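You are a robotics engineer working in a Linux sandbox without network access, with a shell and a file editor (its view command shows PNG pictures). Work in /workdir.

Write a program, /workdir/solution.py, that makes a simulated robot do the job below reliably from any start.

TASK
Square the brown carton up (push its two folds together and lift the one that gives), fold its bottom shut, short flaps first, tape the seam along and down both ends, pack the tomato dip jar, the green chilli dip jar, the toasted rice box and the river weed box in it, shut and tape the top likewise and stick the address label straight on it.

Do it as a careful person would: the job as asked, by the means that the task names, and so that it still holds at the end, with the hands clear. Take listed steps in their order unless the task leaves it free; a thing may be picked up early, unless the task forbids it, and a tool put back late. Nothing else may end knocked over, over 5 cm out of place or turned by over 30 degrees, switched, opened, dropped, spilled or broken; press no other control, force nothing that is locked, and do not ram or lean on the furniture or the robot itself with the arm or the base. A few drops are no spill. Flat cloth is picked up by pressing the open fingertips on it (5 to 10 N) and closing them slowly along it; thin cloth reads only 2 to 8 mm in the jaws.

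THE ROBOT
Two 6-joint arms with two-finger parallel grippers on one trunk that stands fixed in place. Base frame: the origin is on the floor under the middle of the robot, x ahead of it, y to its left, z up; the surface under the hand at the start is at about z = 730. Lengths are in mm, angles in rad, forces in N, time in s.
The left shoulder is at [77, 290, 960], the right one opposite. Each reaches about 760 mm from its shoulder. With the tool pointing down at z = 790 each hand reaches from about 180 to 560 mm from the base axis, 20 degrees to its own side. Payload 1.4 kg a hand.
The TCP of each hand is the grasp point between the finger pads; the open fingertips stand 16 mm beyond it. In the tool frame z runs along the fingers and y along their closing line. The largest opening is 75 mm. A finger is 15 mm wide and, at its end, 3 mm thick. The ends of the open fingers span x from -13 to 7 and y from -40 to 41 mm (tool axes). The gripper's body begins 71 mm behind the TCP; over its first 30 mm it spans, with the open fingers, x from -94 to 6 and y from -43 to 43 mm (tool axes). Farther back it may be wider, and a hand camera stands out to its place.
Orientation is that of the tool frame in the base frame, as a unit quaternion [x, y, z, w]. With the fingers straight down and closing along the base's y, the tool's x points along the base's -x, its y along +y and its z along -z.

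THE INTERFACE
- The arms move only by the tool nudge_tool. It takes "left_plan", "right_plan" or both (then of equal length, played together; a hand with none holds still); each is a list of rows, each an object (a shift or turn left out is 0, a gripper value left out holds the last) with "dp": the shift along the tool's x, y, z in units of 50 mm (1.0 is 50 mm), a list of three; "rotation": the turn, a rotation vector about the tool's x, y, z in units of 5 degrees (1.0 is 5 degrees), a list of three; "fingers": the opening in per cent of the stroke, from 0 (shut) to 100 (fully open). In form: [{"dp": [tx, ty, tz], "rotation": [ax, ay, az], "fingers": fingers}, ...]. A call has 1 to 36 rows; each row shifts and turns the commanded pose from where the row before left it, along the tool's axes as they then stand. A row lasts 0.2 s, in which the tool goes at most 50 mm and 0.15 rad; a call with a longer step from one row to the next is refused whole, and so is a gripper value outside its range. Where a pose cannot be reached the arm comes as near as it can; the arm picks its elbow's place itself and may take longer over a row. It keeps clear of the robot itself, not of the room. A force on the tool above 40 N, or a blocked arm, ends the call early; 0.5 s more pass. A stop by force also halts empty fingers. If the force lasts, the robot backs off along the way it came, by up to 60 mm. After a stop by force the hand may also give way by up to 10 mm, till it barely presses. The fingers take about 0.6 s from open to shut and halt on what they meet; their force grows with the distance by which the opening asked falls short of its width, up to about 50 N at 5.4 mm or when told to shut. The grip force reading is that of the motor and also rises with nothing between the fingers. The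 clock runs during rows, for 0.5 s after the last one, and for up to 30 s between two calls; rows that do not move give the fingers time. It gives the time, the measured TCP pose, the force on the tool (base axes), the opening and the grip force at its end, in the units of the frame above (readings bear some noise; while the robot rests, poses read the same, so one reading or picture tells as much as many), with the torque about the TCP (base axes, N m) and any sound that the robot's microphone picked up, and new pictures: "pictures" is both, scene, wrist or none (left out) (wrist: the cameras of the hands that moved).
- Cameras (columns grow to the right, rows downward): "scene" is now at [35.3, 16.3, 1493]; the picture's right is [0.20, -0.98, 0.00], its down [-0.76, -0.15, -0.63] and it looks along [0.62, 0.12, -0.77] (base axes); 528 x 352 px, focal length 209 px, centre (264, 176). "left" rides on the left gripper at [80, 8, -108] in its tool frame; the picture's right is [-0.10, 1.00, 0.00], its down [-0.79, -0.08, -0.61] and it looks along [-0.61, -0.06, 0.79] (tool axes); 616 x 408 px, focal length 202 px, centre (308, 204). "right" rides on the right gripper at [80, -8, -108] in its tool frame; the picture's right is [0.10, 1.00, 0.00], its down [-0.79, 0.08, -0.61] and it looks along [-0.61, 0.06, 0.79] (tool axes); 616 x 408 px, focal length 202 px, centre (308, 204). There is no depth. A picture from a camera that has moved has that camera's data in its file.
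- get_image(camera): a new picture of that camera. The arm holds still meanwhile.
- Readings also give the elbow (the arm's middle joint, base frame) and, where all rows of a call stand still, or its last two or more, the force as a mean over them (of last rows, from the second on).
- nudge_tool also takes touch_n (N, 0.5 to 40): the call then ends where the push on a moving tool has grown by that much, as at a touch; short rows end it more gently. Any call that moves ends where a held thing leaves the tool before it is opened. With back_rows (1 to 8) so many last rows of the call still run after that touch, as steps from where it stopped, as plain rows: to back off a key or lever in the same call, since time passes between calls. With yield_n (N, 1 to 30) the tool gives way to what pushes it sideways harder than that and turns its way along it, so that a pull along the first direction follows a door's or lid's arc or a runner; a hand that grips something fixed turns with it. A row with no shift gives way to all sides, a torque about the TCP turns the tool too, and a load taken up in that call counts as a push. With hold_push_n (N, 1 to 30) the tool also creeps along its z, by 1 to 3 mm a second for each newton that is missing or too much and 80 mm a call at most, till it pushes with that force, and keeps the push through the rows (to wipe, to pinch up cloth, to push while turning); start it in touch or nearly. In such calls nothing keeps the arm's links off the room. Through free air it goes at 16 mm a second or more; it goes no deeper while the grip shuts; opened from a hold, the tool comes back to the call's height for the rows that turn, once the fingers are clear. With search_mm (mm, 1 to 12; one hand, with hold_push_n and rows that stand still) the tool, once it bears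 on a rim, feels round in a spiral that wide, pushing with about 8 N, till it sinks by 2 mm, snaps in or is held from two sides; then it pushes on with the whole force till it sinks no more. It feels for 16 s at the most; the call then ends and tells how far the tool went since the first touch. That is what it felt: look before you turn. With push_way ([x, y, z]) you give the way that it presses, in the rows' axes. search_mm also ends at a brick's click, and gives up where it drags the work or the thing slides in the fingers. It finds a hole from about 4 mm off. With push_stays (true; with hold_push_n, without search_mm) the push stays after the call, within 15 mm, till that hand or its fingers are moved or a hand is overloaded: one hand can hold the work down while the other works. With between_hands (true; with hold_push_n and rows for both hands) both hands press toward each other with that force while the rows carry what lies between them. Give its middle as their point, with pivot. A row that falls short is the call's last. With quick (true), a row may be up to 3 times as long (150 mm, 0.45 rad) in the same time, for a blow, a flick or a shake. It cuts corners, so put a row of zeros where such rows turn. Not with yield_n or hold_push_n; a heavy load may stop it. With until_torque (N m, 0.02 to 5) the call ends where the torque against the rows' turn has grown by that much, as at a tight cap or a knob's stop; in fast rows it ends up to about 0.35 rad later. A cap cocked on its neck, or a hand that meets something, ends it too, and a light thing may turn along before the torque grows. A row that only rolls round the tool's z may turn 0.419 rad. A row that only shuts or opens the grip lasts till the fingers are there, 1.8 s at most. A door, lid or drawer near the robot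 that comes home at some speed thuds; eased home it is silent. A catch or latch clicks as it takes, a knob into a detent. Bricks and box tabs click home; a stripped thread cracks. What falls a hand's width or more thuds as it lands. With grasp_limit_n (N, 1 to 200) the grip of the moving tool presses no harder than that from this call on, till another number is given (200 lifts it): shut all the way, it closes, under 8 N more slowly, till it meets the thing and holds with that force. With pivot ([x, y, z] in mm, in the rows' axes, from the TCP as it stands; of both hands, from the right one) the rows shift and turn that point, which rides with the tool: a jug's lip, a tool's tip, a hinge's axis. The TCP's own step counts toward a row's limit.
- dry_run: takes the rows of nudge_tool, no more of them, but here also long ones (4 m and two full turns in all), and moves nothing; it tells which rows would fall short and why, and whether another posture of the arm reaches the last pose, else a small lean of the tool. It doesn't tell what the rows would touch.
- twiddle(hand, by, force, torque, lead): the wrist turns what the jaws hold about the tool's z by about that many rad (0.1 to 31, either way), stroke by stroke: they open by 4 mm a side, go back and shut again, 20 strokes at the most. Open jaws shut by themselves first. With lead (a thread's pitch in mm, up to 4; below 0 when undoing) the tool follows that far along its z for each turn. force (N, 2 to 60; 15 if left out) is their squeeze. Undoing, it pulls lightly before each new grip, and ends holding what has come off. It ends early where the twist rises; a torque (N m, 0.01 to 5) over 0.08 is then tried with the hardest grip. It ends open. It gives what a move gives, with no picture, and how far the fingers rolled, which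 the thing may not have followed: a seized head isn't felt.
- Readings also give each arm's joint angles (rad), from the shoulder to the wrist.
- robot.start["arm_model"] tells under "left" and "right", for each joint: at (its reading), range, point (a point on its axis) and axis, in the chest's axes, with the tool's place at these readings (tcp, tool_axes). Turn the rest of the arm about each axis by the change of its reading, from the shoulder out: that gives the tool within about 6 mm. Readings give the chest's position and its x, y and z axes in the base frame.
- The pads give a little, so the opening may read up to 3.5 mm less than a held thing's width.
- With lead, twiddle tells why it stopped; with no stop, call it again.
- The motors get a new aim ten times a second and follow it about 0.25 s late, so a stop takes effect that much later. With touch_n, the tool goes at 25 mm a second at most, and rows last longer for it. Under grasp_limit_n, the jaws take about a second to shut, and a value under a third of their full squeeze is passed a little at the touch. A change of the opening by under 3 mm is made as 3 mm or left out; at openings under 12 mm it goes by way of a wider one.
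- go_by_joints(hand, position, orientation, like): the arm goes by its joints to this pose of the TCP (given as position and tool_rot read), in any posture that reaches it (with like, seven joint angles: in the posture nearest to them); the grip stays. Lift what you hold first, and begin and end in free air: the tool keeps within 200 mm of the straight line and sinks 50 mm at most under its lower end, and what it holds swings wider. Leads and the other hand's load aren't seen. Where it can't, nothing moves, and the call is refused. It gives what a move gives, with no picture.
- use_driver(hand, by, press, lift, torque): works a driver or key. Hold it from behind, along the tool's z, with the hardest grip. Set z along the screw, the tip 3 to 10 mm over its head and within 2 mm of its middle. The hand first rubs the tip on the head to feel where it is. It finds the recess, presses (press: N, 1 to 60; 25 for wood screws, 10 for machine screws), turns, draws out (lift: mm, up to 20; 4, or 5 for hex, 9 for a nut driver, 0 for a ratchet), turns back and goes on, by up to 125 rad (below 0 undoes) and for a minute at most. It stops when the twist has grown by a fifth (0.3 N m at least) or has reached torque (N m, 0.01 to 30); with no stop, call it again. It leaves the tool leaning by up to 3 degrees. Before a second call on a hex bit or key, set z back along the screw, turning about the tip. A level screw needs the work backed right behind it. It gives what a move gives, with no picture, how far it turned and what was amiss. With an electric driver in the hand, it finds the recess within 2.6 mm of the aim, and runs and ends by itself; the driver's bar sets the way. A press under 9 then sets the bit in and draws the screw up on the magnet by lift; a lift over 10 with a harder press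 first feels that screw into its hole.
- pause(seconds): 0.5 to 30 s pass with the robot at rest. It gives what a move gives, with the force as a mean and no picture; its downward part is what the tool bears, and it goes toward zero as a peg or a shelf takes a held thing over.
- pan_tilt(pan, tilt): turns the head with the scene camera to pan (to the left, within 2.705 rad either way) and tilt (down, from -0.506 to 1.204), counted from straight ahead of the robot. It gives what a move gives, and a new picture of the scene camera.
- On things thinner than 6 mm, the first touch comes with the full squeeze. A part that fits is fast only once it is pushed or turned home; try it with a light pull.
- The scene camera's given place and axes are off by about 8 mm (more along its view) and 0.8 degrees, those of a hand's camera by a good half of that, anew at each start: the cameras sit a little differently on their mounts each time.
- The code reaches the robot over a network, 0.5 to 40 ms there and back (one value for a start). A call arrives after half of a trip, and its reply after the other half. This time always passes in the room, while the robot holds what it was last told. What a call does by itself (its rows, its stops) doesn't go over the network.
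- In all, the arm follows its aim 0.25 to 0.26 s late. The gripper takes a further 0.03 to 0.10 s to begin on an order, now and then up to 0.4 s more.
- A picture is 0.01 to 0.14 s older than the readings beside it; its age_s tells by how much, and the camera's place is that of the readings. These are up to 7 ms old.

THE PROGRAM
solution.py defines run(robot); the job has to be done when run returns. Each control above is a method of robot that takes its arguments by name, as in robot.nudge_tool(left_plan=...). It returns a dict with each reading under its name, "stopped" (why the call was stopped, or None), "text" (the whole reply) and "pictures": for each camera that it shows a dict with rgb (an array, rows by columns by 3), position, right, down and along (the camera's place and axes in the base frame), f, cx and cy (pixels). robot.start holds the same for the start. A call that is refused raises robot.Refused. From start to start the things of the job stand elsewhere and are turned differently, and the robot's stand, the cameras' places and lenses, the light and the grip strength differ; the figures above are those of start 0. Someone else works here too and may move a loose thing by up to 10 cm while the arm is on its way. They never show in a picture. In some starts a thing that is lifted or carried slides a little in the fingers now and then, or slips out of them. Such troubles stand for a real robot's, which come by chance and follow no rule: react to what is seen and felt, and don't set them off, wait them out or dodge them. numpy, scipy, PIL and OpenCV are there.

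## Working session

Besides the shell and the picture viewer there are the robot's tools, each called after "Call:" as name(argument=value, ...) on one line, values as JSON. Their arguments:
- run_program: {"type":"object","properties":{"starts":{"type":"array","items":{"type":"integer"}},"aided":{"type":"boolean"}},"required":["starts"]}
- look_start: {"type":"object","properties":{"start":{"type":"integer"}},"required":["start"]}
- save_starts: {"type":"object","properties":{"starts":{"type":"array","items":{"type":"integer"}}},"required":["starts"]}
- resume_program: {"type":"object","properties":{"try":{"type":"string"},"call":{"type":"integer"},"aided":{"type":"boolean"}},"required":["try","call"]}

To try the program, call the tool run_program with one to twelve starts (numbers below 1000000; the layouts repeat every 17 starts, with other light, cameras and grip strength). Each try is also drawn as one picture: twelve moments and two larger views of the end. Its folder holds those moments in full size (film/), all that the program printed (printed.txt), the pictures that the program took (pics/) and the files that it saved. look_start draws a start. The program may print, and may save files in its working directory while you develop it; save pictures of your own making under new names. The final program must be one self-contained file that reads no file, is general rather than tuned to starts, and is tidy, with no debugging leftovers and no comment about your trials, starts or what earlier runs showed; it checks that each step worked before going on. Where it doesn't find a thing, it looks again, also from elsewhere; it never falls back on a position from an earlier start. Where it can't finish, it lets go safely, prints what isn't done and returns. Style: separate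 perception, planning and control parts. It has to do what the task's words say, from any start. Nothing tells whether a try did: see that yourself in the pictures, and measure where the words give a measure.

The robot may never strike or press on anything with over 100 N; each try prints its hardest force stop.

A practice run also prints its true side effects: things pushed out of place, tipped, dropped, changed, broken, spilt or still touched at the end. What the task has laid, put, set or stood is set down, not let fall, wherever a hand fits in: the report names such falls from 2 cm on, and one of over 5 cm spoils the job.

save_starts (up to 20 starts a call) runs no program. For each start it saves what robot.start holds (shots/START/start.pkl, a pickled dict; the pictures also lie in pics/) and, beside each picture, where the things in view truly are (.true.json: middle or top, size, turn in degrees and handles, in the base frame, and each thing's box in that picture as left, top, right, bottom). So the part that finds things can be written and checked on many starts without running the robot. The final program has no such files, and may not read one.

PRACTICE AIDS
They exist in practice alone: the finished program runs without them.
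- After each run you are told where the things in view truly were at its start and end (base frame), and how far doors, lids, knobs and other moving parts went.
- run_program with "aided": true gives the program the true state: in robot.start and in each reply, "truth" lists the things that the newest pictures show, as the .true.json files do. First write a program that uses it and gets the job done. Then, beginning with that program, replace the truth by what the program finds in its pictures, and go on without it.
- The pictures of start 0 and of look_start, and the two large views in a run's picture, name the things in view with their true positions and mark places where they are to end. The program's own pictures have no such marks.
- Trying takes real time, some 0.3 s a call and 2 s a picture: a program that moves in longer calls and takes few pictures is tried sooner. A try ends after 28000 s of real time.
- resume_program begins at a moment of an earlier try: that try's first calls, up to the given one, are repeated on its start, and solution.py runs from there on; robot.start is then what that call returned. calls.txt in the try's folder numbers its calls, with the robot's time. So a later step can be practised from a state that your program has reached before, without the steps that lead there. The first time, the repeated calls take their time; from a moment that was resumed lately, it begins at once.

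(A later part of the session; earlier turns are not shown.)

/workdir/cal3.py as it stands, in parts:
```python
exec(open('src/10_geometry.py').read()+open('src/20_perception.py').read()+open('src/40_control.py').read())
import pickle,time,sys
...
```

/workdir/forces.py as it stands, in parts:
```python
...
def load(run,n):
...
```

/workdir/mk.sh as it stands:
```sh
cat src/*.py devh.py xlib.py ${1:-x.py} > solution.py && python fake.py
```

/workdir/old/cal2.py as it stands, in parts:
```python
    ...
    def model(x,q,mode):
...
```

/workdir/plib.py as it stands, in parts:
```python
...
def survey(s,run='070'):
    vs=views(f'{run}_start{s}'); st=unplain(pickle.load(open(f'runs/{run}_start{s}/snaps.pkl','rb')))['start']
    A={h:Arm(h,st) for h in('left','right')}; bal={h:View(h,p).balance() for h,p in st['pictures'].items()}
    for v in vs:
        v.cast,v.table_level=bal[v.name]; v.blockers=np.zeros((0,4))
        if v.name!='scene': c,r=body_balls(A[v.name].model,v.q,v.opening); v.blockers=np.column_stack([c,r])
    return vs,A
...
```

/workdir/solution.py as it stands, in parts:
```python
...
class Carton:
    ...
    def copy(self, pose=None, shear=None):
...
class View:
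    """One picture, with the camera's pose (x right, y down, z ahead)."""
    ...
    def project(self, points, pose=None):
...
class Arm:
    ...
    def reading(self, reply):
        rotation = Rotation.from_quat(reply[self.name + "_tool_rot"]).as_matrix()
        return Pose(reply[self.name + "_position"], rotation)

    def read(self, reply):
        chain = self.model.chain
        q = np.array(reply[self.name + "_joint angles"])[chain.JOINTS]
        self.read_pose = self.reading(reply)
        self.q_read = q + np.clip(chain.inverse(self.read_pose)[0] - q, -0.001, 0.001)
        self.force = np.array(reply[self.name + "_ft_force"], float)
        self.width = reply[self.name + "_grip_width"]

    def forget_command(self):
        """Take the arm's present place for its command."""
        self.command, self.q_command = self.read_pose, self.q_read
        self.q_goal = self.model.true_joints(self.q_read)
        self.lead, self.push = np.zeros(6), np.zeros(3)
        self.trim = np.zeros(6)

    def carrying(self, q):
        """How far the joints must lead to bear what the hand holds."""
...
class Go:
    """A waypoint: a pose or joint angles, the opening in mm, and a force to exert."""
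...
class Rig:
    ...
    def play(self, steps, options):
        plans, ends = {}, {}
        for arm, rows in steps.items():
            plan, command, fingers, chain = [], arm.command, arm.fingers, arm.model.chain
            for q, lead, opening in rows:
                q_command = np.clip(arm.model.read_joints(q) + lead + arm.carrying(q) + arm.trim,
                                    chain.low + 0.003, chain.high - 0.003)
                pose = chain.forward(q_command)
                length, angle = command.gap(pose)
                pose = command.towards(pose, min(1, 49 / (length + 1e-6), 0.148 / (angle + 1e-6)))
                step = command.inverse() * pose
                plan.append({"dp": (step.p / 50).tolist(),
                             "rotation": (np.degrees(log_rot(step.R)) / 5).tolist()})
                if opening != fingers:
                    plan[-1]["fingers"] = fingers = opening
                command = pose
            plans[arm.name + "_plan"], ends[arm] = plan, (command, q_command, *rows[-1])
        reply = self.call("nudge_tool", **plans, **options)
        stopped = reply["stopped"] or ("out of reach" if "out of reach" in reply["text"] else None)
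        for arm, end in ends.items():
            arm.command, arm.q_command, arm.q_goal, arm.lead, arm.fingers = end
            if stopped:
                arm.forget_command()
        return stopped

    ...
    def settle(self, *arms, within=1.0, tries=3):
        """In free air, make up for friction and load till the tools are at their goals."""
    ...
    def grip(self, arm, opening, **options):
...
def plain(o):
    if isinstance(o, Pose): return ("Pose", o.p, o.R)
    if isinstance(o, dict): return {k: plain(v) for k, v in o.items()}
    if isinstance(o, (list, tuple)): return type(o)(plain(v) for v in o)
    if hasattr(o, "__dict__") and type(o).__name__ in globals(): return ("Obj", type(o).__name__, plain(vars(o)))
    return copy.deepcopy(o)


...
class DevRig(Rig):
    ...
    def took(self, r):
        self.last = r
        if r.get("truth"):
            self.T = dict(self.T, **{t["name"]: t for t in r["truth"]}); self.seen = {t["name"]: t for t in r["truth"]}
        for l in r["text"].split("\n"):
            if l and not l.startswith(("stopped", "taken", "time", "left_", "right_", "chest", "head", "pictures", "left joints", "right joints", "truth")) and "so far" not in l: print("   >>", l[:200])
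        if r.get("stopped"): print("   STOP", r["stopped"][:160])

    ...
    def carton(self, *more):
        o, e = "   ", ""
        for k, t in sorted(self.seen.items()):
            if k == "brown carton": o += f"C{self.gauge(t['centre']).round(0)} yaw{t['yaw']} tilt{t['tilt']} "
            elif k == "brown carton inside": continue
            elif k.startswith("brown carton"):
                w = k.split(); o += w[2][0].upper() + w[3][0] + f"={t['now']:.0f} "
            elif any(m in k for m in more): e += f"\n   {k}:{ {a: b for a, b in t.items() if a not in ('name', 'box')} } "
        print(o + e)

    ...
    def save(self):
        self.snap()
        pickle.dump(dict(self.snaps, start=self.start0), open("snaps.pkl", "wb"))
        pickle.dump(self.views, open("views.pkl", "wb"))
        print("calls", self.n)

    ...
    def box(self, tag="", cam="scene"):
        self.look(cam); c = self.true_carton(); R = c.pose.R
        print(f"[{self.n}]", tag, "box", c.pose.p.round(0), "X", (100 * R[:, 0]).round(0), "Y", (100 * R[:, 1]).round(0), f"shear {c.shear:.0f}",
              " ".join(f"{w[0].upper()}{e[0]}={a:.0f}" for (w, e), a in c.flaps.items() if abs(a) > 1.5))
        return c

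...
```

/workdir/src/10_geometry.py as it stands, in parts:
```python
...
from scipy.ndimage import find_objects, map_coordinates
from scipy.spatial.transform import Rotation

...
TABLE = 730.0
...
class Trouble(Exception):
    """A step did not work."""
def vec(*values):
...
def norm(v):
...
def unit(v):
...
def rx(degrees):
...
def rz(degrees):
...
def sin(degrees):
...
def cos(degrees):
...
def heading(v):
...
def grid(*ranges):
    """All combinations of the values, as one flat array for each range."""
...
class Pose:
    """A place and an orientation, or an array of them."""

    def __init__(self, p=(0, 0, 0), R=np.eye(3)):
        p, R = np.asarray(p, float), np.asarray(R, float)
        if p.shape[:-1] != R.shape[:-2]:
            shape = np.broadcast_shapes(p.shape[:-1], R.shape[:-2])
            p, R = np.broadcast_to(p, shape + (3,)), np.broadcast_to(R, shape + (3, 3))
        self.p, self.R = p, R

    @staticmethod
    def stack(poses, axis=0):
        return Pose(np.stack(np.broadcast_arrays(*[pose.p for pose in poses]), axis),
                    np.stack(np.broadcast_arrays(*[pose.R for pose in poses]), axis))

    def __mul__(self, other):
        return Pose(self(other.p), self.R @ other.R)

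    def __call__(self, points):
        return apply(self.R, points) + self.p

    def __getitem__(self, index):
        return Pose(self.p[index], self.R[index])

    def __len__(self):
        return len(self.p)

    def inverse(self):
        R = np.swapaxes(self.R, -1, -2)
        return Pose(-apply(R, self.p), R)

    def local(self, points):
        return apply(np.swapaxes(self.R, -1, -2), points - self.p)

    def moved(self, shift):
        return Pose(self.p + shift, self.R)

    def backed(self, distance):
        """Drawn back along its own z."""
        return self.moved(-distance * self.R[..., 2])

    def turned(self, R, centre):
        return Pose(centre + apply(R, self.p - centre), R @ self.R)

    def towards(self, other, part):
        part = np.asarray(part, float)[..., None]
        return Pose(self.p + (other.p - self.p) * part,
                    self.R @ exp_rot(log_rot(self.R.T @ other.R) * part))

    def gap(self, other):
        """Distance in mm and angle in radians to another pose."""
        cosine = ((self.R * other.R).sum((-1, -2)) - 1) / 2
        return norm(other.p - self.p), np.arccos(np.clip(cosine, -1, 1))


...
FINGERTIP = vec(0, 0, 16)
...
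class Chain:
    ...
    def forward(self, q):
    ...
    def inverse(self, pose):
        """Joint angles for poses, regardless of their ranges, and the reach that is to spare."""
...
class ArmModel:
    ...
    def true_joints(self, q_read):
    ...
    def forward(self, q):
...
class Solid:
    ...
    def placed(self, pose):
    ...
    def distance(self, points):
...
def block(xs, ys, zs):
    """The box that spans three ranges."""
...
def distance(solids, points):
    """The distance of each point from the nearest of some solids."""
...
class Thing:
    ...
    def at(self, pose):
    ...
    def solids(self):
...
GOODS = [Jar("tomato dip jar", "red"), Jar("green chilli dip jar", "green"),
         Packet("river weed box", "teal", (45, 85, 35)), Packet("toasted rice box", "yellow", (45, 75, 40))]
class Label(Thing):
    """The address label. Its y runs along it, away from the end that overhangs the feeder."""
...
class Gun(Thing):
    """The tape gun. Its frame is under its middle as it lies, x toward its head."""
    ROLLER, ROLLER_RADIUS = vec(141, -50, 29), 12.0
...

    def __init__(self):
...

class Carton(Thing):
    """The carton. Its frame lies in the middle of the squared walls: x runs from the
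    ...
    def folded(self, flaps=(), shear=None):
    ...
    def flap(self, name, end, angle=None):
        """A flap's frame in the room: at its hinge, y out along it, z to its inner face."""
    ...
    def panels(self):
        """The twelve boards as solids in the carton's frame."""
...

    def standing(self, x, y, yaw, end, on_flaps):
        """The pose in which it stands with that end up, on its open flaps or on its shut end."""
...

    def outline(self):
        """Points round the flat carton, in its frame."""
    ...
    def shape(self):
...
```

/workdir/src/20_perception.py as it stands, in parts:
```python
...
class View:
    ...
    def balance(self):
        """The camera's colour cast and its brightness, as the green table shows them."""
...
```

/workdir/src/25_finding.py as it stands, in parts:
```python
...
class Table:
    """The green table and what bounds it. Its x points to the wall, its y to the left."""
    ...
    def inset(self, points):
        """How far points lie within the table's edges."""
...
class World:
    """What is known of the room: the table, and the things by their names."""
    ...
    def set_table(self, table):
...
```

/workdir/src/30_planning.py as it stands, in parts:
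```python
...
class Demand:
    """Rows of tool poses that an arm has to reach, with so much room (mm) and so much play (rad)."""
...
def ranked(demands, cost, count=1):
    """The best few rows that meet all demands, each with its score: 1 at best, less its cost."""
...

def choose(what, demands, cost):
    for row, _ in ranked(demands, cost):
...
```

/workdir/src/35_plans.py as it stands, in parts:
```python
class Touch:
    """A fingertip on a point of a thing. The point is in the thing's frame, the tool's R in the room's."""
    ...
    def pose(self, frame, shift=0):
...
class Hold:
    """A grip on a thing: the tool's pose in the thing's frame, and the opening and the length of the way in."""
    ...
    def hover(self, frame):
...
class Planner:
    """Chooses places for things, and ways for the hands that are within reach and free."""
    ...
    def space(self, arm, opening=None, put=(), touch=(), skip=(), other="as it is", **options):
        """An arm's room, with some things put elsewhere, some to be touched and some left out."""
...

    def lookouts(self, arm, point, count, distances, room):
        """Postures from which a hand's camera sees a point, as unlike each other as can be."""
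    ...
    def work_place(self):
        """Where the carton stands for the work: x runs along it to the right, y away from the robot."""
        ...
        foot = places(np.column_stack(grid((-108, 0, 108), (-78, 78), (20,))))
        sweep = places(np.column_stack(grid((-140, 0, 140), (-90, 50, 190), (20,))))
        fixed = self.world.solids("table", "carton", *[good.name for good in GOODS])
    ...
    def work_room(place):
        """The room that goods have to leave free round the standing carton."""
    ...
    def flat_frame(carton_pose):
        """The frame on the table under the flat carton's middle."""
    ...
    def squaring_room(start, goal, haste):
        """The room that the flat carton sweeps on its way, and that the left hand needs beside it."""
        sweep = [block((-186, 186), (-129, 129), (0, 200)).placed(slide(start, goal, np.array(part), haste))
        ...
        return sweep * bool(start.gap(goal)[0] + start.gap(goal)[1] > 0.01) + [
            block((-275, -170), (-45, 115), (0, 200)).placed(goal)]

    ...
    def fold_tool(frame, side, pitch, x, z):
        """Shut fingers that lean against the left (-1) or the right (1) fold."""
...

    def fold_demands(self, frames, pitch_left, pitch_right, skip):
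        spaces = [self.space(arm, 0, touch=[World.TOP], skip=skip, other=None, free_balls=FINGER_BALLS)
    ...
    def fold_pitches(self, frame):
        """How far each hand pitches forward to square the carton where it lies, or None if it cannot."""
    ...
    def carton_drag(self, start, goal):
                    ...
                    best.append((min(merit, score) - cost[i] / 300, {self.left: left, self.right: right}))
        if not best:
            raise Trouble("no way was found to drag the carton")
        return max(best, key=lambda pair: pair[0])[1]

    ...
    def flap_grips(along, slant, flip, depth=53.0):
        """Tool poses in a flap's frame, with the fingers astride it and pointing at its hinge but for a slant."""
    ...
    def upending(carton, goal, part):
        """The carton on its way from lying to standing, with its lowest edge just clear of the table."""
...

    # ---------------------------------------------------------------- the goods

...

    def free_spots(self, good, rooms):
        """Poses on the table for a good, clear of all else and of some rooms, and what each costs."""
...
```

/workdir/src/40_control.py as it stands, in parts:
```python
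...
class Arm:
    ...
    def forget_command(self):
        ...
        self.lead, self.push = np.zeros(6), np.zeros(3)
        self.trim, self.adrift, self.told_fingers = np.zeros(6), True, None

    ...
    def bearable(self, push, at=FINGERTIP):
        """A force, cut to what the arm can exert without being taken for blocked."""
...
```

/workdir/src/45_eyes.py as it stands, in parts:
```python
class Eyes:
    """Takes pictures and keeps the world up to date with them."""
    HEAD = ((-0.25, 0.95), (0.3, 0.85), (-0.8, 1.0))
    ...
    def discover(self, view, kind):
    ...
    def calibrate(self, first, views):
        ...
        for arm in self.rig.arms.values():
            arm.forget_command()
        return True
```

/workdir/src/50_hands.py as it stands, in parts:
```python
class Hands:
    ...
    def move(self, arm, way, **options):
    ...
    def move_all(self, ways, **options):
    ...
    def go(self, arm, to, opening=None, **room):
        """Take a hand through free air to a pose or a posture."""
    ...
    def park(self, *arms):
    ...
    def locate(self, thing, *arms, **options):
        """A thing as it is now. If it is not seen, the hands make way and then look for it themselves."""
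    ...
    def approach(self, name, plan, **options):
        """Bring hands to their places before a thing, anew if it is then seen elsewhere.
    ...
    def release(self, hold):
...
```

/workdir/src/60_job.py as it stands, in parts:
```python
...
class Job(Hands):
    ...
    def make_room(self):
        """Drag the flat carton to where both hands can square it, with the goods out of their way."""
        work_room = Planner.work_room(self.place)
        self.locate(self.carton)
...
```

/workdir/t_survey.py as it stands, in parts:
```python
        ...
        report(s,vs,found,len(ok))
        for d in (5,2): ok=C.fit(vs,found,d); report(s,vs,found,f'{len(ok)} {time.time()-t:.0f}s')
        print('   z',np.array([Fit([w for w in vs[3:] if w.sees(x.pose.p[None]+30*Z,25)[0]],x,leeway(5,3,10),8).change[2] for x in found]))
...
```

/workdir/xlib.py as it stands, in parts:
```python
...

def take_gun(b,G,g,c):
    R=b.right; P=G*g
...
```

```bash
cd /workdir && python - <<'E'
def sub(f,a,b,n=1):
    s=open(f).read(); assert s.count(a)==n,(f,a,s.count(a)); open(f,'w').write(s.replace(a,b))
sub('src/35_plans.py','(-275, -170), (-45, 115)','(-268, -170), (-125, 125)',2)
sub('src/45_eyes.py',"            arm.forget_command()\n","            arm.q_goal = arm.model.true_joints(arm.q_command)\n")
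sub('src/10_geometry.py','''    def standing(self''','''    LOOSE = np.concatenate([[10, 10, 2], np.radians([1.5, 1.5, 6]), [6], [6] * 8])

    def standing(self''')
open('src/60_job.py','a').write('''
    # ---------------------------------------------------------------- squaring and standing

    def square(self, attempt=0):
        """Push the folds together, lift the right one, and overbend the walls so that they rest square."""
        left, right = self.left, self.right

        def legs(frame, pitches, places, pushes=(None, None)):
            return {arm: Go(Planner.fold_tool(frame, side, pitch, *place), 0, push if push is None else frame.R @ push)
                    for arm, side, pitch, place, push in zip((left, right), (-1, 1), pitches, places, pushes)}

        def plan(carton):
            pitches = self.plan.fold_pitches(Planner.flat_frame(carton.pose))
            if not pitches:
                raise Trouble("the carton lies where it cannot be squared")
            return pitches, lambda carton: legs(Planner.flat_frame(carton.pose), pitches, ((-197, 16), (197, 16)))

        def tips():
            return [frame.local(arm.pose(FINGERTIP))[::2] for arm in (left, right)]

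        def push(rise, force):
            """Have the right fold where it is when its wall has risen by that angle."""
            place = fold + 150 * vec(cos(rise) - 1, sin(rise) - sin(Carton.FLAT))
            way = unit(vec(foot[0] - place[0], 0, (foot[1] - place[1]) * np.interp(rise, (50, 80), (1, 0))))
            force = min(norm(arm.bearable(force * frame.R @ way)) for arm in (left, right))
            self.move_all(legs(frame, pitches, (foot, place), (force * vec(-way[0], 0, 0) - 0.5 * Z, force * way)), speed=80)

        carton, pitches = self.approach("carton", plan)
        frame = Planner.flat_frame(carton.pose)
        self.move_all(legs(frame, pitches, ((-197, -5), (197, -5))), speed=30)
        heights = vec(*tips())[:, 1] + (0.5, (7.5, 5.5, 9.5)[attempt % 3])
        self.move_all(legs(frame, pitches, zip((-197, 197), heights)), speed=30)
        self.rig.settle(right, within=0.6)
        self.move_all(legs(frame, pitches, zip((-179, 179), heights)), speed=30)
        foot, fold = np.column_stack([vec(*tips())[:, 0], heights])
        for rise, force in ((2.1, 3), (3, 6), (6, 9), (9, 12), (14, 12), (20, 9), (30, 7), (40, 6)):
            push(rise, force)
        if fold[0] - foot[0] - norm(np.subtract(*tips())) < 8:
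            for rise, force in ((30, 4), (15, 3), (3, 1)):
                push(rise, force)
            raise Trouble("the fold did not give")
        for rise, force in ((55, 5), (70, 4), (85, 3), (100, 2.5)):
            push(rise, force)
        self.world.put(carton.folded(shear=120))
        for height in (135, 115):
            self.move_all(legs(frame, pitches, (foot, (fold[0] - 165, height)), (-0.5 * Z, -3 * Z)), speed=40)
        self.move(left, [legs(frame, pitches, [place], [0 * Z])[left] for place in (foot + (-30, 10), foot + (-90, 80))])
        for height in (80, 55, 40):
            self.move(right, Planner.fold_tool(frame, 1, pitches[1], fold[0] - 165, height), speed=60)
        self.move(left, Planner.fold_tool(frame, -1, pitches[0], foot[0] - 150, 190))
        self.move(right, Go(Planner.fold_tool(frame, 1, pitches[1], fold[0] - 150, 195), push=0 * Z), speed=45)
        self.world.put(carton.folded(shear=87))
        self.park(right)
        if abs(self.locate(self.carton, left, spread=Carton.LOOSE).shear - 88) > 12:
            raise Trouble("the carton did not stay square")

    def upend(self, end):
        """Take the lying carton by its upper long flap and stand it at the work place with that end up."""
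        arm = self.left
        goal = self.carton.standing(*self.place.p[:2], heading(self.place.R[:, 0]), end, end == "bottom")

        def entry(carton, wall, hold, bend):
            return Pose((carton.flap(wall, end) * hold.pose).p, (carton.flap(wall, end, bend) * hold.pose).R)

        def plan(carton):
            chosen = self.plan.upend(end, goal)
            return chosen, lambda carton: {arm: Go(entry(carton, *chosen).backed(55), 70)}

        carton, (wall, hold, bend) = self.approach("carton", plan, spread=Carton.LOOSE)
        self.move(arm, entry(carton, wall, hold, bend), speed=80)
        self.move(arm, Go((carton.flap(wall, end, bend) * hold.pose).moved(8 * Z), 30), speed=60)
        self.grip_card(arm)
        arm.holds = (carton, hold)
        self.move(arm, [carton.at(Planner.upending(carton, goal, part)).flap(wall, end, bend * max(0, 1 - 3 * part))
                        * hold.pose for part in np.linspace(0, 1, 7)[1:]])
        carton = self.world.put(carton.at(goal).folded({(wall, end): 0}))
        self.move(arm, carton.flap(wall, end) * hold.pose, speed=50)
        self.rig.settle(arm, within=2.5, tries=2)
        self.release(Hold(arm, hold.pose, 30, 60))
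        self.locate(carton, arm, spread=Carton.LOOSE)
''')
open('src/50_hands.py','a').write('''
    def grip_card(self, arm):
        self.rig.grip(arm, 0)
        if not 1.0 < arm.width < 6:
            raise Trouble("the grip missed the flap")
''')
E
cat > devh.py <<'E'


# ---------------------------------------------------------------- dev only
import pickle, os, sys, time, traceback
np.set_printoptions(precision=1, suppress=True, linewidth=200)
KEEP = ("command", "q_command", "q_goal", "lead", "push", "trim", "fingers", "load", "held", "holds", "adrift", "told_fingers", "read_pose", "q_read", "force", "width")
LOG, ARMS = [], {}


def plain(o):
    if isinstance(o, Arm): return ("Arm", o.name)
    if isinstance(o, Pose): return ("Pose", o.p.copy(), o.R.copy())
    if isinstance(o, dict): return {k: plain(v) for k, v in o.items()}
    if isinstance(o, (list, tuple)): return type(o)(plain(v) for v in o)
    if hasattr(o, "__dict__") and type(o).__name__ in globals(): return ("Obj", type(o).__name__, plain(vars(o)))
    return copy.deepcopy(o)


def unplain(o):
    if isinstance(o, tuple) and o and isinstance(o[0], str):
        if o[0] == "Arm": return ARMS[o[1]]
        if o[0] == "Pose": return Pose(o[1], o[2])
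        if o[0] == "Obj":
            x = object.__new__(globals()[o[1]]); vars(x).update(unplain(o[2])); return x
    if isinstance(o, dict): return {k: unplain(v) for k, v in o.items()}
    if isinstance(o, (list, tuple)): return type(o)(unplain(v) for v in o)
    return o


def log(*a): LOG.append(f"[{DevRig.n}] " + " ".join(map(str, a)))
def say(*a): log(*a); print(LOG[-1])


def describe(t):
    if t is None: return "None"
    o = f"{t.name[:6]} {t.pose.p.round(0)} yaw {heading(t.pose.R[:, 0]):.0f}"
    if isinstance(t, Carton):
        o += f" Y{(100 * t.pose.R[:, 1]).round(0)} sh {t.shear:.0f} " + " ".join(f"{w[0].upper()}{e[0]}={a:.0f}" for (w, e), a in t.flaps.items() if abs(a) > 2.5)
    return o


def true_carton(seen):
    T = {tuple(k.split()[2:4]): t for k, t in seen.items() if k.startswith("brown carton") and "inside" not in k}
    if len(T) < 3: return None
    c = Carton(Pose(), 90)
    for k, t in T.items():
        if k in c.flaps: c.flaps[k] = t["now"]
        if k[1:] == ("wall",): c.shear = 180 - t["now"] if k[0] == "back" else t["now"]
    P = c.panels(); A = [P[k or ("front", "wall")].pose.p for k in T]; B = [t["centre"] for t in T.values()]
    for k, t in T.items():
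        if k in c.flaps: A.append(c.flap(*k).p); B.append(t["pivot"])
    A, B = np.array(A), np.array(B, float)
    R = Rotation.align_vectors(B - B.mean(0), A - A.mean(0))[0].as_matrix()
    return c.at(Pose(B.mean(0) - R @ A.mean(0), R))


class DevRig(Rig):
    n = 0

    def __init__(self, robot):
        super().__init__(robot); ARMS.update(self.arms); self.views, self.seen = [], {}

    def call(self, control, **k):
        r = super().call(control, **k); DevRig.n += 1; self.last = r
        if r.get("truth"): self.seen = {t["name"]: t for t in r["truth"]}
        for l in r["text"].split("\n"):
            if l and not l.startswith(("stopped", "taken", "time", "left_", "right_", "chest", "head", "pictures", "left joints", "right joints", "truth")) and "so far" not in l: log("   >>", l[:200])
        if r.get("stopped"): log("   STOP", r["stopped"][:200])
        if control == "nudge_tool":
            log("    ", *[f"{a.name[0].upper()} {a.pose(FINGERTIP).round(0)} lag{(a.goal(FINGERTIP) - a.pose(FINGERTIP)).round(0)} p{a.push.round(0)} F{a.force.round(0)} w{a.width:.1f}" for a in self.arms.values() if a.name + "_plan" in k])
        return r

    def look(self, camera):
        v = super().look(camera)
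        self.views.append(plain(dict({k: x for k, x in vars(v).items() if k != "cache"}, n=self.n, truth=self.last.get("truth"))))
        return v


class DevJob(Job):
    def __init__(self, robot):
        real, self.snaps = robot.start, {}
        self.S = int(os.getcwd().split("start")[-1].split("/")[0]) if "start" in os.getcwd() else START
        if RESUME:
            self.snaps = pickle.load(open(f"/workdir/runs/{RESUME[0].replace('*', str(self.S))}/snaps.pkl", "rb"))
            robot.start = self.snaps["start"]
        self.snaps["start"] = robot.start
        super().__init__(DevRig(robot)); robot.start = real
        if RESUME:
            s = unplain(self.snaps[RESUME[1]]); DevRig.n = s["n"]
            self.snaps = {k: v for k, v in self.snaps.items() if k == "start" or v["n"] <= s["n"]}
            for h, a in self.rig.arms.items(): vars(a).update(s[h]); a.model.calibration = s["cal"][h]
            self.rig.calibration.scene = s["cal"]["scene"]; vars(self.world).update(s["world"]); vars(self).update(s["job"])
        find = self.eyes.find

        def logged(thing, *arms, **k):
            seen = find(thing, *arms, **k); t = ""
            if isinstance(thing, Carton): t = describe(true_carton(self.rig.seen))
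            else: t = [(v["centre"], v["yaw"], v["tilt"]) for n, v in self.rig.seen.items() if n.endswith(thing.name)]
            log("find", [a.name for a in arms], describe(seen), "| moved", seen and (seen.pose.p - thing.pose.p).round(0), "| TRUE", t)
            return seen
        self.eyes.find = logged

    def mark(self, name):
        s = {h: {k: getattr(a, k) for k in KEEP} for h, a in self.rig.arms.items()}
        s.update(n=DevRig.n, cal={"scene": self.rig.calibration.scene, **{h: a.model.calibration for h, a in self.rig.arms.items()}}, world=vars(self.world),
                 job={k: v for k, v in vars(self).items() if k not in ("rig", "left", "right", "world", "eyes", "plan", "snaps", "S")})
        self.snaps[name] = plain(s); say("==", name)

    def peek(self, tag="", cam="scene"):
        self.rig.look(cam); log(tag, "TRUE", describe(true_carton(self.rig.seen)))

    def save(self):
        pickle.dump(self.snaps, open("snaps.pkl", "wb")); pickle.dump(self.rig.views, open("views.pkl", "wb"))
        open("log.txt", "w").write("\n".join(LOG) + "\n"); print("calls", DevRig.n)


def _trace(cls, *names):
    for name in names:
        def wrapped(self, *a, _f=getattr(cls, name), _n=name, **k):
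            t = time.process_time(); r = _f(self, *a, **k)
            log("plan", _n, f"{time.process_time() - t:.1f}s", brief(r)); return r
        setattr(cls, name, wrapped)


def brief(r):
    if isinstance(r, Pose): return f"<{r.p.round(0)} x{(100 * r.R[:, 0]).round(0)} z{(100 * r.R[:, 2]).round(0)}>"
    if isinstance(r, Hold): return f"Hold({r.arm.name} {brief(r.pose)} {r.opening})"
    if isinstance(r, Touch): return f"Touch({r.point} z{(100 * r.R[:, 2]).round(0)} x{(100 * r.R[:, 0]).round(0)})"
    if isinstance(r, dict): return " ".join(brief(v) for v in r.values())
    if isinstance(r, (list, tuple)): return " ".join(brief(v) for v in r)
    return str(r)


_trace(Planner, *[n for n, f in vars(Planner).items() if callable(f) and not isinstance(f, staticmethod) and n not in
                  ("__init__", "other", "space", "lookouts", "press", "picks", "free_spots", "fold_demands")])


def run(robot):
    j = DevJob(robot)
    try: main(j)
    except Exception as e:
        log(traceback.format_exc()); say("!!", repr(e), *[f"{f.name}:{f.lineno}" for f in traceback.extract_tb(e.__traceback__)[2:]])
    finally: j.save()


RESUME = None
START = 5
E
cat > x.py <<'E'
def main(j):
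    j.survey(); j.mark('survey')
    j.make_room(); j.mark('room')
    j.square(); j.mark('square')
    j.upend('bottom'); j.mark('upend')
E
cat > fake.py <<'E'
"""kinematic stand-in with stub eyes: fake.py [starts] [v]; catches errors and unreachable poses before a real run"""
import pickle,os,numpy as np,sys,io,contextlib,time
os.makedirs('/tmp/fk',exist_ok=True); os.chdir('/tmp/fk')
src=compile(open('/workdir/solution.py').read(),'solution.py','exec')
def one(S):
    g={}; exec(src,g); Pose,Rot=g['Pose'],g['Rotation']; S=g['START']=g['START'] if S is None else S
    class F:
        class Refused(Exception): pass
        def __init__(s):
            s.start=pickle.load(open(f'/workdir/shots/{S%17}/start.pkl','rb')); s.r=dict(s.start,stopped=None,text='',truth=None)
        def rep(s):
            r=dict(s.r)
            for h,a in g['ARMS'].items():
                q=s.q.setdefault(h,a.q_command); c=s.c.setdefault(h,a.command); q=q-s.lead.get(h,0)
                P=a.model.chain.forward(q); r[h+'_position']=P.p; r[h+'_tool_rot']=Rot.from_matrix(P.R).as_quat(); r[h+'_joint angles']=np.insert(q,2,0); r[h+'_grip_width']=s.w.setdefault(h,a.width)
            return r
        q,c,w,lead={},{},{},{}
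        def nudge_tool(s,**k):
            s.rep(); fr=sys._getframe(); names=[]
            while fr: names.append(fr.f_code.co_name); ends=fr.f_locals['ends'] if fr.f_code.co_name=='play' else locals().get('ends'); fr=fr.f_back
            for h,a in g['ARMS'].items():
                for row in k.get(h+'_plan',[]):
                    s.c[h]=s.c[h]*Pose(np.array(row['dp'])*50,g['exp_rot'](np.radians(np.array(row['rotation'])*5))); s.q[h]=a.model.chain.inverse(s.c[h])[0]
                    if 'fingers' in row: s.w[h]=row['fingers']*.75 or (45 if 'pick' in names else 21.8 if 'take_gun' in names else 2.7 if 'grip_card' in names else s.w[h]*(a.holds is not None))
                if a in ends: s.lead[h]=ends[a][3]*1.15/1.15+a.carrying(ends[a][2])
            return s.rep()
        def go_by_joints(s,hand,position,orientation,like):
            s.rep(); a=g['ARMS'][hand]; s.c[hand]=Pose(position,Rot.from_quat(orientation).as_matrix()); s.q[hand]=a.model.chain.inverse(s.c[hand])[0]; return s.rep()
        def __getattr__(s,n): return lambda **k: s.rep()
    def find(self,thing,*a,**k): return self.world.put(thing)
    def survey(j):
        W=pickle.load(open('/workdir/worlds.pkl','rb')); vars(j.world).update(g['unplain'](W[S%17 if S%17 in W else 5])); j.park(j.left,j.right)
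        j.gun_home,j.place=j.world['tape gun'].pose,j.plan.work_place()
    g['Eyes'].find=find; g['Job'].survey=survey; g['FAKE']=True
    if 'fake_patches' in g: g['fake_patches']()
    o=io.StringIO(); t=time.time()
    with contextlib.redirect_stdout(o): g['run'](F())
    L=o.getvalue().strip().split('\n'); os.replace('log.txt',f'/tmp/fk/log{S}.txt')
    print(S,f'{time.time()-t:.0f}s',*(L if 'v' in sys.argv else [l for l in L if '!!' in l] or ['ok',L[-1]]))
for S in [int(a) for a in sys.argv[1:] if a.isdigit()] or (range(17) if 'all' in sys.argv else [None]): one(S)
E
echo 'cat src/*.py devh.py x.py > solution.py && python fake.py "$@"' > mk.sh
cat > lib.py <<'E'
import glob,pickle,sys,time,json,warnings
warnings.filterwarnings('ignore')
exec(''.join(open(f).read() for f in sorted(glob.glob('/workdir/src/*.py')))+open('/workdir/devh.py').read())
def views(run):
    out=[]
    for d in pickle.load(open(glob.glob(f'/workdir/runs/{run}*/views.pkl')[0],'rb')):
        v=object.__new__(View); v.screens=[]; vars(v).update(unplain(d)); v.cache={}; out.append(v)
    return out
def job(run,mark):
    """a Job in the state of a run's mark, without a robot"""
    global RESUME
    RESUME=(glob.glob(f'/workdir/runs/{run}*')[0].split('/')[-1],mark)
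    class R: start=None
    return DevJob(R())
def rect(v,F,xr,yr,z=0,sc=3,g=20):
    """picture of view v on plane z of frame F; x right, y up"""
    xs=np.arange(xr[0],xr[1],1/sc); ys=np.arange(yr[1],yr[0],-1/sc)
    P=np.stack([*np.meshgrid(xs,ys),np.full((len(ys),len(xs)),z)],-1)
    uv=(v.project(F(P))[0]-.5).astype(np.float32)
    im=cv2.remap(np.ascontiguousarray(v.rgb[...,::-1]),uv[...,0],uv[...,1],cv2.INTER_CUBIC)
    if not g: return im
    ov=im.copy()
    for x in range(int(np.ceil(xr[0]/g))*g,int(xr[1]),g):
        u=int((x-xr[0])*sc); cv2.line(ov,(u,0),(u,im.shape[0]),(0,255,255),1); cv2.putText(im,str(x),(u+1,10),0,.35,(255,0,0))
    for y in range(int(np.ceil(yr[0]/g))*g,int(yr[1]),g):
        u=int((yr[1]-y)*sc); cv2.line(ov,(0,u),(im.shape[1],u),(0,255,255),1); cv2.putText(im,str(y),(0,u-1),0,.35,(255,0,0))
    return cv2.addWeighted(ov,.25,im,.75,0)
def draw(f,i=0,sc=2,pad=15):
    s=f.sightings[i]; im=cv2.resize(s.view.rgb[...,::-1],None,fx=sc,fy=sc,interpolation=cv2.INTER_CUBIC)
    for p,g,fo,t in zip(s.pixels,s.good,s.found,s.pixels+s.shifts[:,None]*s.normals):
        cv2.circle(im,tuple(((p*sc-.5)*4).astype(int).tolist()),4,(0,255,255) if g else (0,0,255) if fo else (255,0,0),-1,cv2.LINE_AA,2)
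    if not len(s.pixels): return im
    lo=np.maximum(s.pixels.min(0)-pad,0)*sc; hi=(s.pixels.max(0)+pad)*sc
    return im[int(lo[1]):int(hi[1]),int(lo[0]):int(hi[0])]
def sheet(ims,cols,w,h,out='/workdir/pics/a.png'):
    o=[]
    for im in ims:
        k=min(w/im.shape[1],h/im.shape[0]); im=cv2.resize(np.ascontiguousarray(im),None,fx=k,fy=k,interpolation=cv2.INTER_AREA if k<1 else cv2.INTER_CUBIC)[:h,:w]; c=np.zeros((h,w,3),np.uint8); c[:im.shape[0],:im.shape[1]]=im; o.append(c)
    o+=[o[0]*0]*(-len(o)%cols); cv2.imwrite(out,np.vstack([np.hstack(o[i:i+cols]) for i in range(0,len(o),cols)]))
E
mv plib.py t_survey.py xlib.py cal*.py cal*.pkl kin.py old/ 
cat > mkworlds.py <<'E'
from lib import *
W={}
for s in range(17):
    fs=sorted(glob.glob(f'runs/*_start{s}/snaps.pkl'))
    for f in fs[::-1]:
        sn=pickle.load(open(f,'rb'))
        if 'survey' in sn: W[s]=sn['survey']['world']; break
    else:
        if s>8: continue
        st=sn=pickle.load(open(f'runs/070_start{s}/snaps.pkl','rb'))['start']; v=views(f'070_start{s}')[2]; v.cast,v.table_level=View('scene',st['pictures']['scene']).balance(); v.blockers=np.zeros((0,4))
        w=World(); w.set_table(Table(v)); e=Eyes(None,w)
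        for k in (Carton(),Gun(),Label(),*GOODS): e.discover(v,k)
        W[s]=plain(vars(w))
pickle.dump(W,open('worlds.pkl','wb')); print({s:len(w['things']) for s,w in W.items()})
E
python mkworlds.py && ./mk.sh 0 1 3 4 5 6 7 8
```

```text
{0: 10, 1: 10, 2: 9, 3: 10, 4: 10, 5: 10, 6: 10, 7: 10, 8: 10}
0 2s ok calls 60
1 3s [84] !! Trouble('the flat carton could not be brought to its place') make_room:1976
3 2s [68] !! Trouble('no way was found to stand the carton up') upend:2059 approach:1809 plan:2056 wrapped:2190 upend:1370 choose:1157
4 5s [103] !! Trouble('the flat carton could not be brought to its place') make_room:1976
5 2s [53] !! Trouble('no way was found to stand the carton up') upend:2059 approach:1809 plan:2056 wrapped:2190 upend:1370 choose:1157
6 1s [14] !! Trouble('pull') make_room:1978 clear:1947 pull_near:1962
7 5s [35] !! Trouble('the carton lies where it cannot be squared') square:2018 approach:1809 plan:2005
8 3s [65] !! Trouble('no way was found to stand the carton up') upend:2059 approach:1809 plan:2056 wrapped:2190 upend:1370 choose:1157
```

```bash
cd /workdir && for s in 1 3 5 6 7; do echo "# $s"; grep -E "plan |find|==" /tmp/fk/log$s.txt | grep -v "fold_pitches.*None" | cut -c1-190 | head -9; done
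```

```text
# 1
[4] plan work_place 0.0s <[ 480. -160.  730.] x[ 62. -79.   0.] z[  0.   0. 100.]>
[4] == survey
[4] find [] carton [ 459. -154.  811.] yaw -70 Y[94. 34. -0.] sh 2  | moved [0. 0. 0.] | TRUE None
[4] plan squaring_place 0.8s <[ 380. -220.  730.] x[   0. -100.    0.] z[  0.   0. 100.]> 1.0
[4] plan move_away 0.2s Hold(right <[ 0.  0. 62.] x[-50.  87.   0.] z[   0.    0. -100.]> 75) <[ 354. -478.  730.] x[100.  -0.   0.] z[ -0.   0. 100.]>
[4] plan move_away 0.2s Hold(right <[ 0.  0. 62.] x[-50.  87.   0.] z[   0.    0. -100.]> 75) <[ 354. -478.  730.] x[100.  -0.   0.] z[ -0.   0. 100.]>
[5] find ['right'] tomato [400.  34. 730.] yaw -0 | moved [0. 0. 0.] | TRUE []
[14] find ['right'] tomato [ 354. -478.  730.] yaw -0 | moved [0. 0. 0.] | TRUE []
[14] plan carton_drag 0.2s Touch([-105.  -40.    8.] z[-10. -29. -95.] x[ 88.  43. -22.]) Touch([70. 40.  8.] z[   0.    0. -100.] x[ 22. -98.   0.])
# 3
[4] plan work_place 0.0s <[ 480. -160.  730.] x[ 62. -79.   0.] z[  0.   0. 100.]>
[4] == survey
[4] find [] carton [ 530. -142.  811.] yaw -82 Y[99. 13.  0.] sh 2  | moved [0. 0. 0.] | TRUE None
[4] plan squaring_place 0.8s <[ 400. -160.  730.] x[   0. -100.    0.] z[  0.   0. 100.]> 1.0
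[4] plan move_away 0.2s Hold(right <[ 0.  0. 62.] x[-97.   0. -26.] z[ 26.   0. -97.]> 75) <[ 433. -542.  730.] x[100.   1.  -0.] z[  0.   0. 100.]>
[4] plan move_away 0.2s Hold(right <[ 0.  0. 62.] x[-97.   0. -26.] z[ 26.   0. -97.]> 75) <[ 433. -542.  730.] x[100.   1.  -0.] z[  0.   0. 100.]>
[5] find ['right'] tomato [429.  65. 730.] yaw 1 | moved [0. 0. 0.] | TRUE []
[14] find ['right'] tomato [ 433. -542.  730.] yaw 1 | moved [0. 0. 0.] | TRUE []
[14] plan carton_drag 0.2s Touch([-105.  -40.    8.] z[  5. -42. -91.] x[ 84.  50. -18.]) Touch([70.  0.  8.] z[   0.    0. -100.] x[ 20. -98.   0.])
# 5
[4] plan work_place 0.0s <[ 490. -160.  730.] x[ 62. -79.   0.] z[  0.   0. 100.]>
[4] == survey
[4] find [] carton [ 431. -131.  811.] yaw -83 Y[99. 13. -0.] sh 2  | moved [0. 0. 0.] | TRUE None
[4] plan squaring_place 0.8s <[ 420. -180.  730.] x[   0. -100.    0.] z[  0.   0. 100.]> 1.0
[4] plan carton_drag 0.2s Touch([-105.  -40.    8.] z[ 11. -14. -98.] x[-66. -75.   3.]) Touch([70. 40.  8.] z[   0.    0. -100.] x[ 24. -97.   0.])
[6] find ['left', 'right'] carton [ 431. -131.  811.] yaw -83 Y[99. 13. -0.] sh 2  | moved [0. 0. 0.] | TRUE None
[15] find ['left', 'right'] carton [ 420. -105.  811.] yaw -90 Y[100.   0.  -0.] sh 2  | moved [0. 0. 0.] | TRUE None
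[15] plan fold_pitches 0.0s 8.0 0.0
[15] plan move_away 0.1s Hold(left <[ 0.  0. 36.] x[  0.  67. -74.] z[ -0. -74. -67.]> 75) <[671.  16. 730.] x[30. 95.  0.] z[ -0.  -0. 100.]>
# 6
[4] plan work_place 0.0s <[ 500. -160.  730.] x[ 62. -79.   0.] z[  0.   0. 100.]>
[4] == survey
[4] find [] carton [ 503. -148.  811.] yaw -92 Y[100.  -3.  -0.] sh 2  | moved [0. 0. 0.] | TRUE None
[4] plan fold_pitches 0.0s 8.0 8.0
[4] plan move_away 0.2s Hold(left <[ 0.  0. 62.] x[-50. -87.   0.] z[   0.    0. -100.]> 75) <[497.  85. 730.] x[100.  -0.   0.] z[ -0.   0. 100.]>
[4] plan move_away 0.0s None
[4] plan move_away 0.2s Hold(left <[ 0.  0. 62.] x[-50. -87.   0.] z[   0.    0. -100.]> 75) <[497.  85. 730.] x[100.  -0.   0.] z[ -0.   0. 100.]>
[5] find ['left'] tomato [422.  34. 730.] yaw -0 | moved [0. 0. 0.] | TRUE []
[14] find ['left'] tomato [497.  85. 730.] yaw -0 | moved [0. 0. 0.] | TRUE []
# 7
[4] plan work_place 0.0s <[ 480. -160.  730.] x[ 62. -79.   0.] z[  0.   0. 100.]>
[4] == survey
[4] find [] carton [ 438. -177.  811.] yaw -102 Y[ 98. -20.  -0.] sh 2  | moved [0. 0. 0.] | TRUE None
[4] plan fold_pitches 0.0s 8.0 0.0
[4] plan move_away 0.2s Hold(left <[ 0.  0. 62.] x[-50. -87.   0.] z[   0.    0. -100.]> 75) <[496. 109. 730.] x[100.   1.   0.] z[ -0.   0. 100.]>
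[4] plan move_away 0.1s Hold(right <[  0. -12.  31.] x[  0.  87. -50.] z[ -0. -50. -87.]> 75) <[ 367. -490.  730.] x[-45.  89.   0.] z[ -0.  -0. 100.]>
[4] plan move_away 0.1s Hold(right <[ 0.  0. 36.] x[  0.  77. -64.] z[ -0. -64. -77.]> 75) <[ 668. -367.  730.] x[  6. 100.   0.] z[ -0.  -0. 100.]>
[4] plan move_away 0.2s Hold(left <[ 0.  0. 62.] x[-50. -87.   0.] z[   0.    0. -100.]> 75) <[496. 109. 730.] x[100.   1.   0.] z[ -0.   0. 100.]>
[5] find ['left'] tomato [384.  -1. 730.] yaw 0 | moved [0. 0. 0.] | TRUE []
```

```bash
cd /workdir && python - <<'E'
def sub(f,a,b,n=1):
    s=open(f).read(); assert s.count(a)==n,(f,a,s.count(a)); open(f,'w').write(s.replace(a,b))
def cut(f,a,b,new):
    s=open(f).read(); i=s.index(a); j=s.index(b,i) if b else len(s); open(f,'w').write(s[:i]+new+s[j:])
p='src/35_plans.py'
cut(p,'    @staticmethod\n    def work_room','    @staticmethod\n    def flat_frame','''    def work_room(self, place):
        """The room that goods have to leave free for the standing carton, and for taking up the gun."""
        return [block((-128, 128), (-100, 170), (0, 200)).placed(place),
                block((-230, 130), (-150, 130), (0, 200)).placed(self.world["tape gun"].pose)]

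''')
sub(p,'''            block((-268, -170), (-125, 125), (0, 200)).placed(goal)]''','''            block((-268, 268), (-129, 129), (0, 200)).placed(goal)]''')
sub(p,"block((-268, -170), (-125, 125), (-9, 9))","block((-268, 268), (-129, 129), (-9, 9))")
sub(p,"and that the left hand needs beside it","and that the hands need beside it")
sub(p,"places(np.column_stack(grid((-140, 0, 140), (-90, 50, 190), (20,))))","places(np.column_stack(grid((-128, 0, 128), (-90, 40, 160), (20,))))")
cut(p,'    @staticmethod\n    def upending','    # ---------------------------------------------------------------- the goods','''    @staticmethod
    def upending(carton, goal, part):
        """The carton on its way from lying to standing, with its lowest edge just clear of the table."""
        pose = carton.pose.towards(goal, part)
        ends = [carton.HALF[1] if carton.flaps["front", end] > 45 else 123.5 for end in Carton.ENDS]
        lowest = pose(np.column_stack(grid((-108, 108), (-ends[0], ends[1]), (-78, 78))))[:, 2].min()
        return pose.moved((TABLE + min(25, 100 * part) - lowest) * Z)

    def stopovers(self, place):
        """The work place, and then other free places for the standing carton, the nearest first."""
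        x, y, yaw = grid(range(-80, 41, 40), range(-60, 61, 40), (0, 25, 50))
        places = Pose(place.p + np.column_stack([x, y, 0 * x]), rz(yaw) @ place.R)
        foot = places[:, None](np.column_stack(grid((-108, -54, 0, 54, 108), (-78, 0, 78), (20,))))
        room = np.minimum(distance(self.world.solids("table", "carton"), foot) - 10, self.world.table.inset(foot) - 5).min(1)
        order = np.argsort(np.hypot(x, y) + 2 * yaw)
        return [place] + [places[i] for i in order if room[i] > 0]

    def upend(self, end, place):
        """How a hand takes the lying carton by its upper long flap to stand it with that end up.

        Returns the wall, the hold in the flap's frame, the flap's bend at the start, and the goal."""
        carton, options = self.world["carton"], []
        wall = max(("front", "back"), key=lambda name: carton.flap(name, end, 0).p[2])
        along, slant, flip, bend = grid(range(-45, 46, 15), range(-70, 71, 10), (0, 180), (-12, -20, -28, -35))
        bend, grips = np.minimum(bend, carton.flaps[wall, end]), self.flap_grips(along, slant, flip)
        entry = Pose((carton.flap(wall, end) * grips).p, (carton.flap(wall, end, bend) * grips).R)
        for arm in (self.left, self.right):
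            demand = Demand(self.space(arm, 70, other=None), [entry.backed(back) for back in (55, 25, 0)], 8, 0.15)
            found = ranked([demand], -bend / 150 + np.abs(along) / 300 + np.abs(slant) / 500, 120)
            rows, merit = np.array([row for row, _ in found], int), np.array([score for _, score in found])
            for k, stop in enumerate(self.stopovers(place)[:24] * bool(found)):
                goal = carton.standing(stop, end)
                way = [carton.at(self.upending(carton, goal, part)).flap(wall, end, bend[rows] * max(0, 1 - 3 * part))
                       * grips[rows] for part in (0, 0.17, 0.33, 0.67, 1)]
                final = carton.at(goal).flap(wall, end, 0) * grips[rows]
                demand = Demand(self.space(arm, 26, skip=[carton.name], other=None), way + [final, final.backed(60)], 12, 0.15)
                options += [(score - 0.3 * (k > 0) - k / 200, Hold(arm, grips[rows[i]], 70, 55), bend[rows[i]], goal)
                            for i, score in ranked([demand], -merit)]
        return (wall, *best_of(options, "stand the carton up"))

    def shift(self, end, goal):
        """The wall and the hold by which to carry the standing carton by an upper flap to a goal."""
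        carton, options = self.world["carton"], []
        along, slant, flip = grid((-30, 0, 30), range(-70, 71, 10), (0, 180))
        grips = self.flap_grips(along, slant, flip)
        for wall in Carton.HINGE:
            way = [carton.at(carton.pose.towards(goal, part)).flap(wall, end) * grips for part in (0, 0.5, 1)]
            for arm in (self.left, self.right) * bool(abs(carton.flaps[wall, end]) < 25):
                demands = [Demand(self.space(arm, 40, other=None), [way[0].backed(55), way[0]], 8),
                           Demand(self.space(arm, 40, skip=[carton.name], other=None),
                                  [pose.moved(20 * Z) for pose in way] + [way[-1].backed(55)])]
                options += [(score - 0.1 * (wall in ("left", "right")), wall, Hold(arm, grips[row], 40, 55))
                            for row, score in ranked(demands, np.abs(along) / 200 + np.abs(slant) / 500)]
        return best_of(options, "carry the carton")

''')
sub(p,'''        if not best:
            raise Trouble("no way was found to drag the carton")
        return max(best, key=lambda pair: pair[0])[1]''','''        return best_of(best, "drag the carton")[0]''')
cut('src/30_planning.py','def choose(',None,'''def best_of(options, what):
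    """The rest of the option whose first item, its score, is the highest."""
    if not options:
        raise Trouble(f"no way was found to {what}")
    return max(options, key=lambda option: option[0])[1:]


def choose(what, demands, cost):
    return best_of([(score, row) for row, score in ranked(demands, cost)], what)[0]
''')
cut('src/10_geometry.py','    def standing(self','    def outline','''    def standing(self, place, end):
        """Its pose on a place with that end up: the bottom while all is open, or the top once the bottom is shut."""
        height = self.HINGE["front"] + self.FLAP + 0.5 if end == "bottom" else self.HALF[1]
        return place * Pose(height * Z, rx(90 * self.ENDS[end]))

''')
j='src/60_job.py'
sub(j,"Planner.work_room(self.place)","self.plan.work_room(self.place)")
cut(j,'    def upend(self',None,'''    def upend(self, end):
        """Take the lying carton by its upper long flap and stand it with that end up."""
        def entry(carton, wall, hold, bend):
            return Pose((carton.flap(wall, end) * hold.pose).p, (carton.flap(wall, end, bend) * hold.pose).R)

        def plan(carton):
            wall, hold, bend, _ = chosen = self.plan.upend(end, self.place)
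            return chosen, lambda carton: {hold.arm: Go(entry(carton, wall, hold, bend).backed(hold.way_in), hold.opening)}

        carton, (wall, hold, bend, goal) = self.approach("carton", plan, spread=Carton.LOOSE)
        arm = hold.arm
        self.move(arm, entry(carton, wall, hold, bend), speed=80)
        self.move(arm, Go((carton.flap(wall, end, bend) * hold.pose).moved(8 * Z), 30), speed=60)
        self.grip_card(hold)
        self.move(arm, [carton.at(Planner.upending(carton, goal, part)).flap(wall, end, bend * max(0, 1 - 3 * part))
                        * hold.pose for part in np.linspace(0, 1, 7)[1:]])
        self.stand(carton.at(goal).folded({(wall, end): 0}), wall, end, hold)

    def stand(self, carton, wall, end, hold):
        """Lower the carton, held by a flap, to where it is to stand, and let it go."""
        self.world.put(carton)
        self.move(hold.arm, carton.flap(wall, end) * hold.pose, speed=50)
        self.rig.settle(hold.arm, within=2.5, tries=2)
        self.release(Hold(hold.arm, hold.pose, 30, 60))
        self.locate(carton, hold.arm, spread=Carton.LOOSE)

    def bring_to_place(self, end):
        """Carry the standing carton by a flap to the work place, unless it is there."""
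        goal = self.carton.standing(self.place, end)

        def plan(carton):
            wall, hold = chosen = self.plan.shift(end, goal)
            return chosen, lambda carton: {hold.arm: Go(hold.hover(carton.flap(wall, end)), hold.opening)}

        for _ in range(3):
            length, angle = self.carton.pose.gap(goal)
            if length < 14 and angle < 0.1:
                return
            carton, (wall, hold) = self.approach("carton", plan, spread=Carton.LOOSE)
            self.move(hold.arm, carton.flap(wall, end) * hold.pose, speed=80)
            self.grip_card(hold)
            self.move(hold.arm, [(carton.at(carton.pose.towards(goal, part)).flap(wall, end) * hold.pose).moved(22 * Z)
                                 for part in np.linspace(0, 1, 4)], speed=100)
            self.stand(carton.at(goal), wall, end, hold)
        raise Trouble("the carton could not be brought to the work place")
''')
cut('src/50_hands.py','    def grip_card',None,'''    def grip_card(self, hold):
        self.rig.grip(hold.arm, 0)
        if not 1.0 < hold.arm.width < 6:
            self.release(hold)
            raise Trouble("the grip missed the flap")
        hold.arm.holds = (self.world["carton"], hold)
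''')
E
cat > x.py <<'E'
def main(j):
    j.survey(); j.mark('survey')
    j.make_room(); j.mark('room')
    j.square(); j.mark('square')
    j.upend('bottom'); j.bring_to_place('bottom'); j.mark('upend')
E
./mk.sh 0 1 3 4 5 6 7 8; for s in 0 1 3 4 5 6 7 8; do echo "# $s" $(grep -E "plan (squaring|upend|shift)" /tmp/fk/log$s.txt | cut -c6-200 | sed 's/z\[  0.   0. 100.\]//; s/  */ /g'); done
```

```text
0 1s [38] !! Trouble('the left hand cannot reach a place') square:2072 move:1794 move:1592 <genexpr>:1592 rows_needed:1621 joints_along:1615
1 1s [4] !! Trouble('pull') make_room:2002 clear:1979 pull_near:1994
3 1s [4] !! Trouble('pull') make_room:2002 clear:1979 pull_near:1994
4 1s [4] !! Trouble('pull') make_room:2002 clear:1979 pull_near:1994
5 2s ok calls 60
6 1s ok calls 40
7 2s ok calls 61
8 1s [4] !! Trouble('pull') make_room:2002 clear:1979 pull_near:1994
# 0 lan squaring_place 0.8s <[ 440. -200. 730.] x[-17. -98. 0.] > 1.0
# 1 lan squaring_place 0.8s <[ 380. -220. 730.] x[ 0. -100. 0.] > 1.0
# 3 lan squaring_place 0.8s <[ 400. -160. 730.] x[ 0. -100. 0.] > 1.0
# 4 lan squaring_place 0.8s <[ 440. -160. 730.] x[ 0. -100. 0.] > 1.0
# 5 lan squaring_place 0.8s <[ 420. -180. 730.] x[ 0. -100. 0.] > 1.0 plan upend 0.2s back Hold(left <[ 0. 53. 0.] x[-77. -64. 0.] z[ 64. -77. 0.]> 70) -35.0 <[ 490. -100. 854.] x[ 89. -45. 0.] z[45. 89. 0.]> plan shift 0.0s front Hold(right <[ 0. 53. 0.] x[ 77. -64. 0.] z[-64. -77. 0.]> 40)
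# 6 plan upend 0.3s back Hold(left <[ 0. 53. 0.] x[-50. -87. 0.] z[ 87. -50. 0.]> 70) -12.0 <[ 500. -160. 854.] x[ 62. -79. 0.] z[79. 62. 0.]>
# 7 plan upend 0.4s back Hold(left <[ 0. 53. 0.] x[-50. -87. 0.] z[ 87. -50. 0.]> 70) -35.0 <[ 480. -160. 854.] x[ 62. -79. 0.] z[79. 62. 0.]>
# 8 lan squaring_place 0.8s <[ 440. -160. 730.] x[ 0. -100. 0.] > 1.0
```

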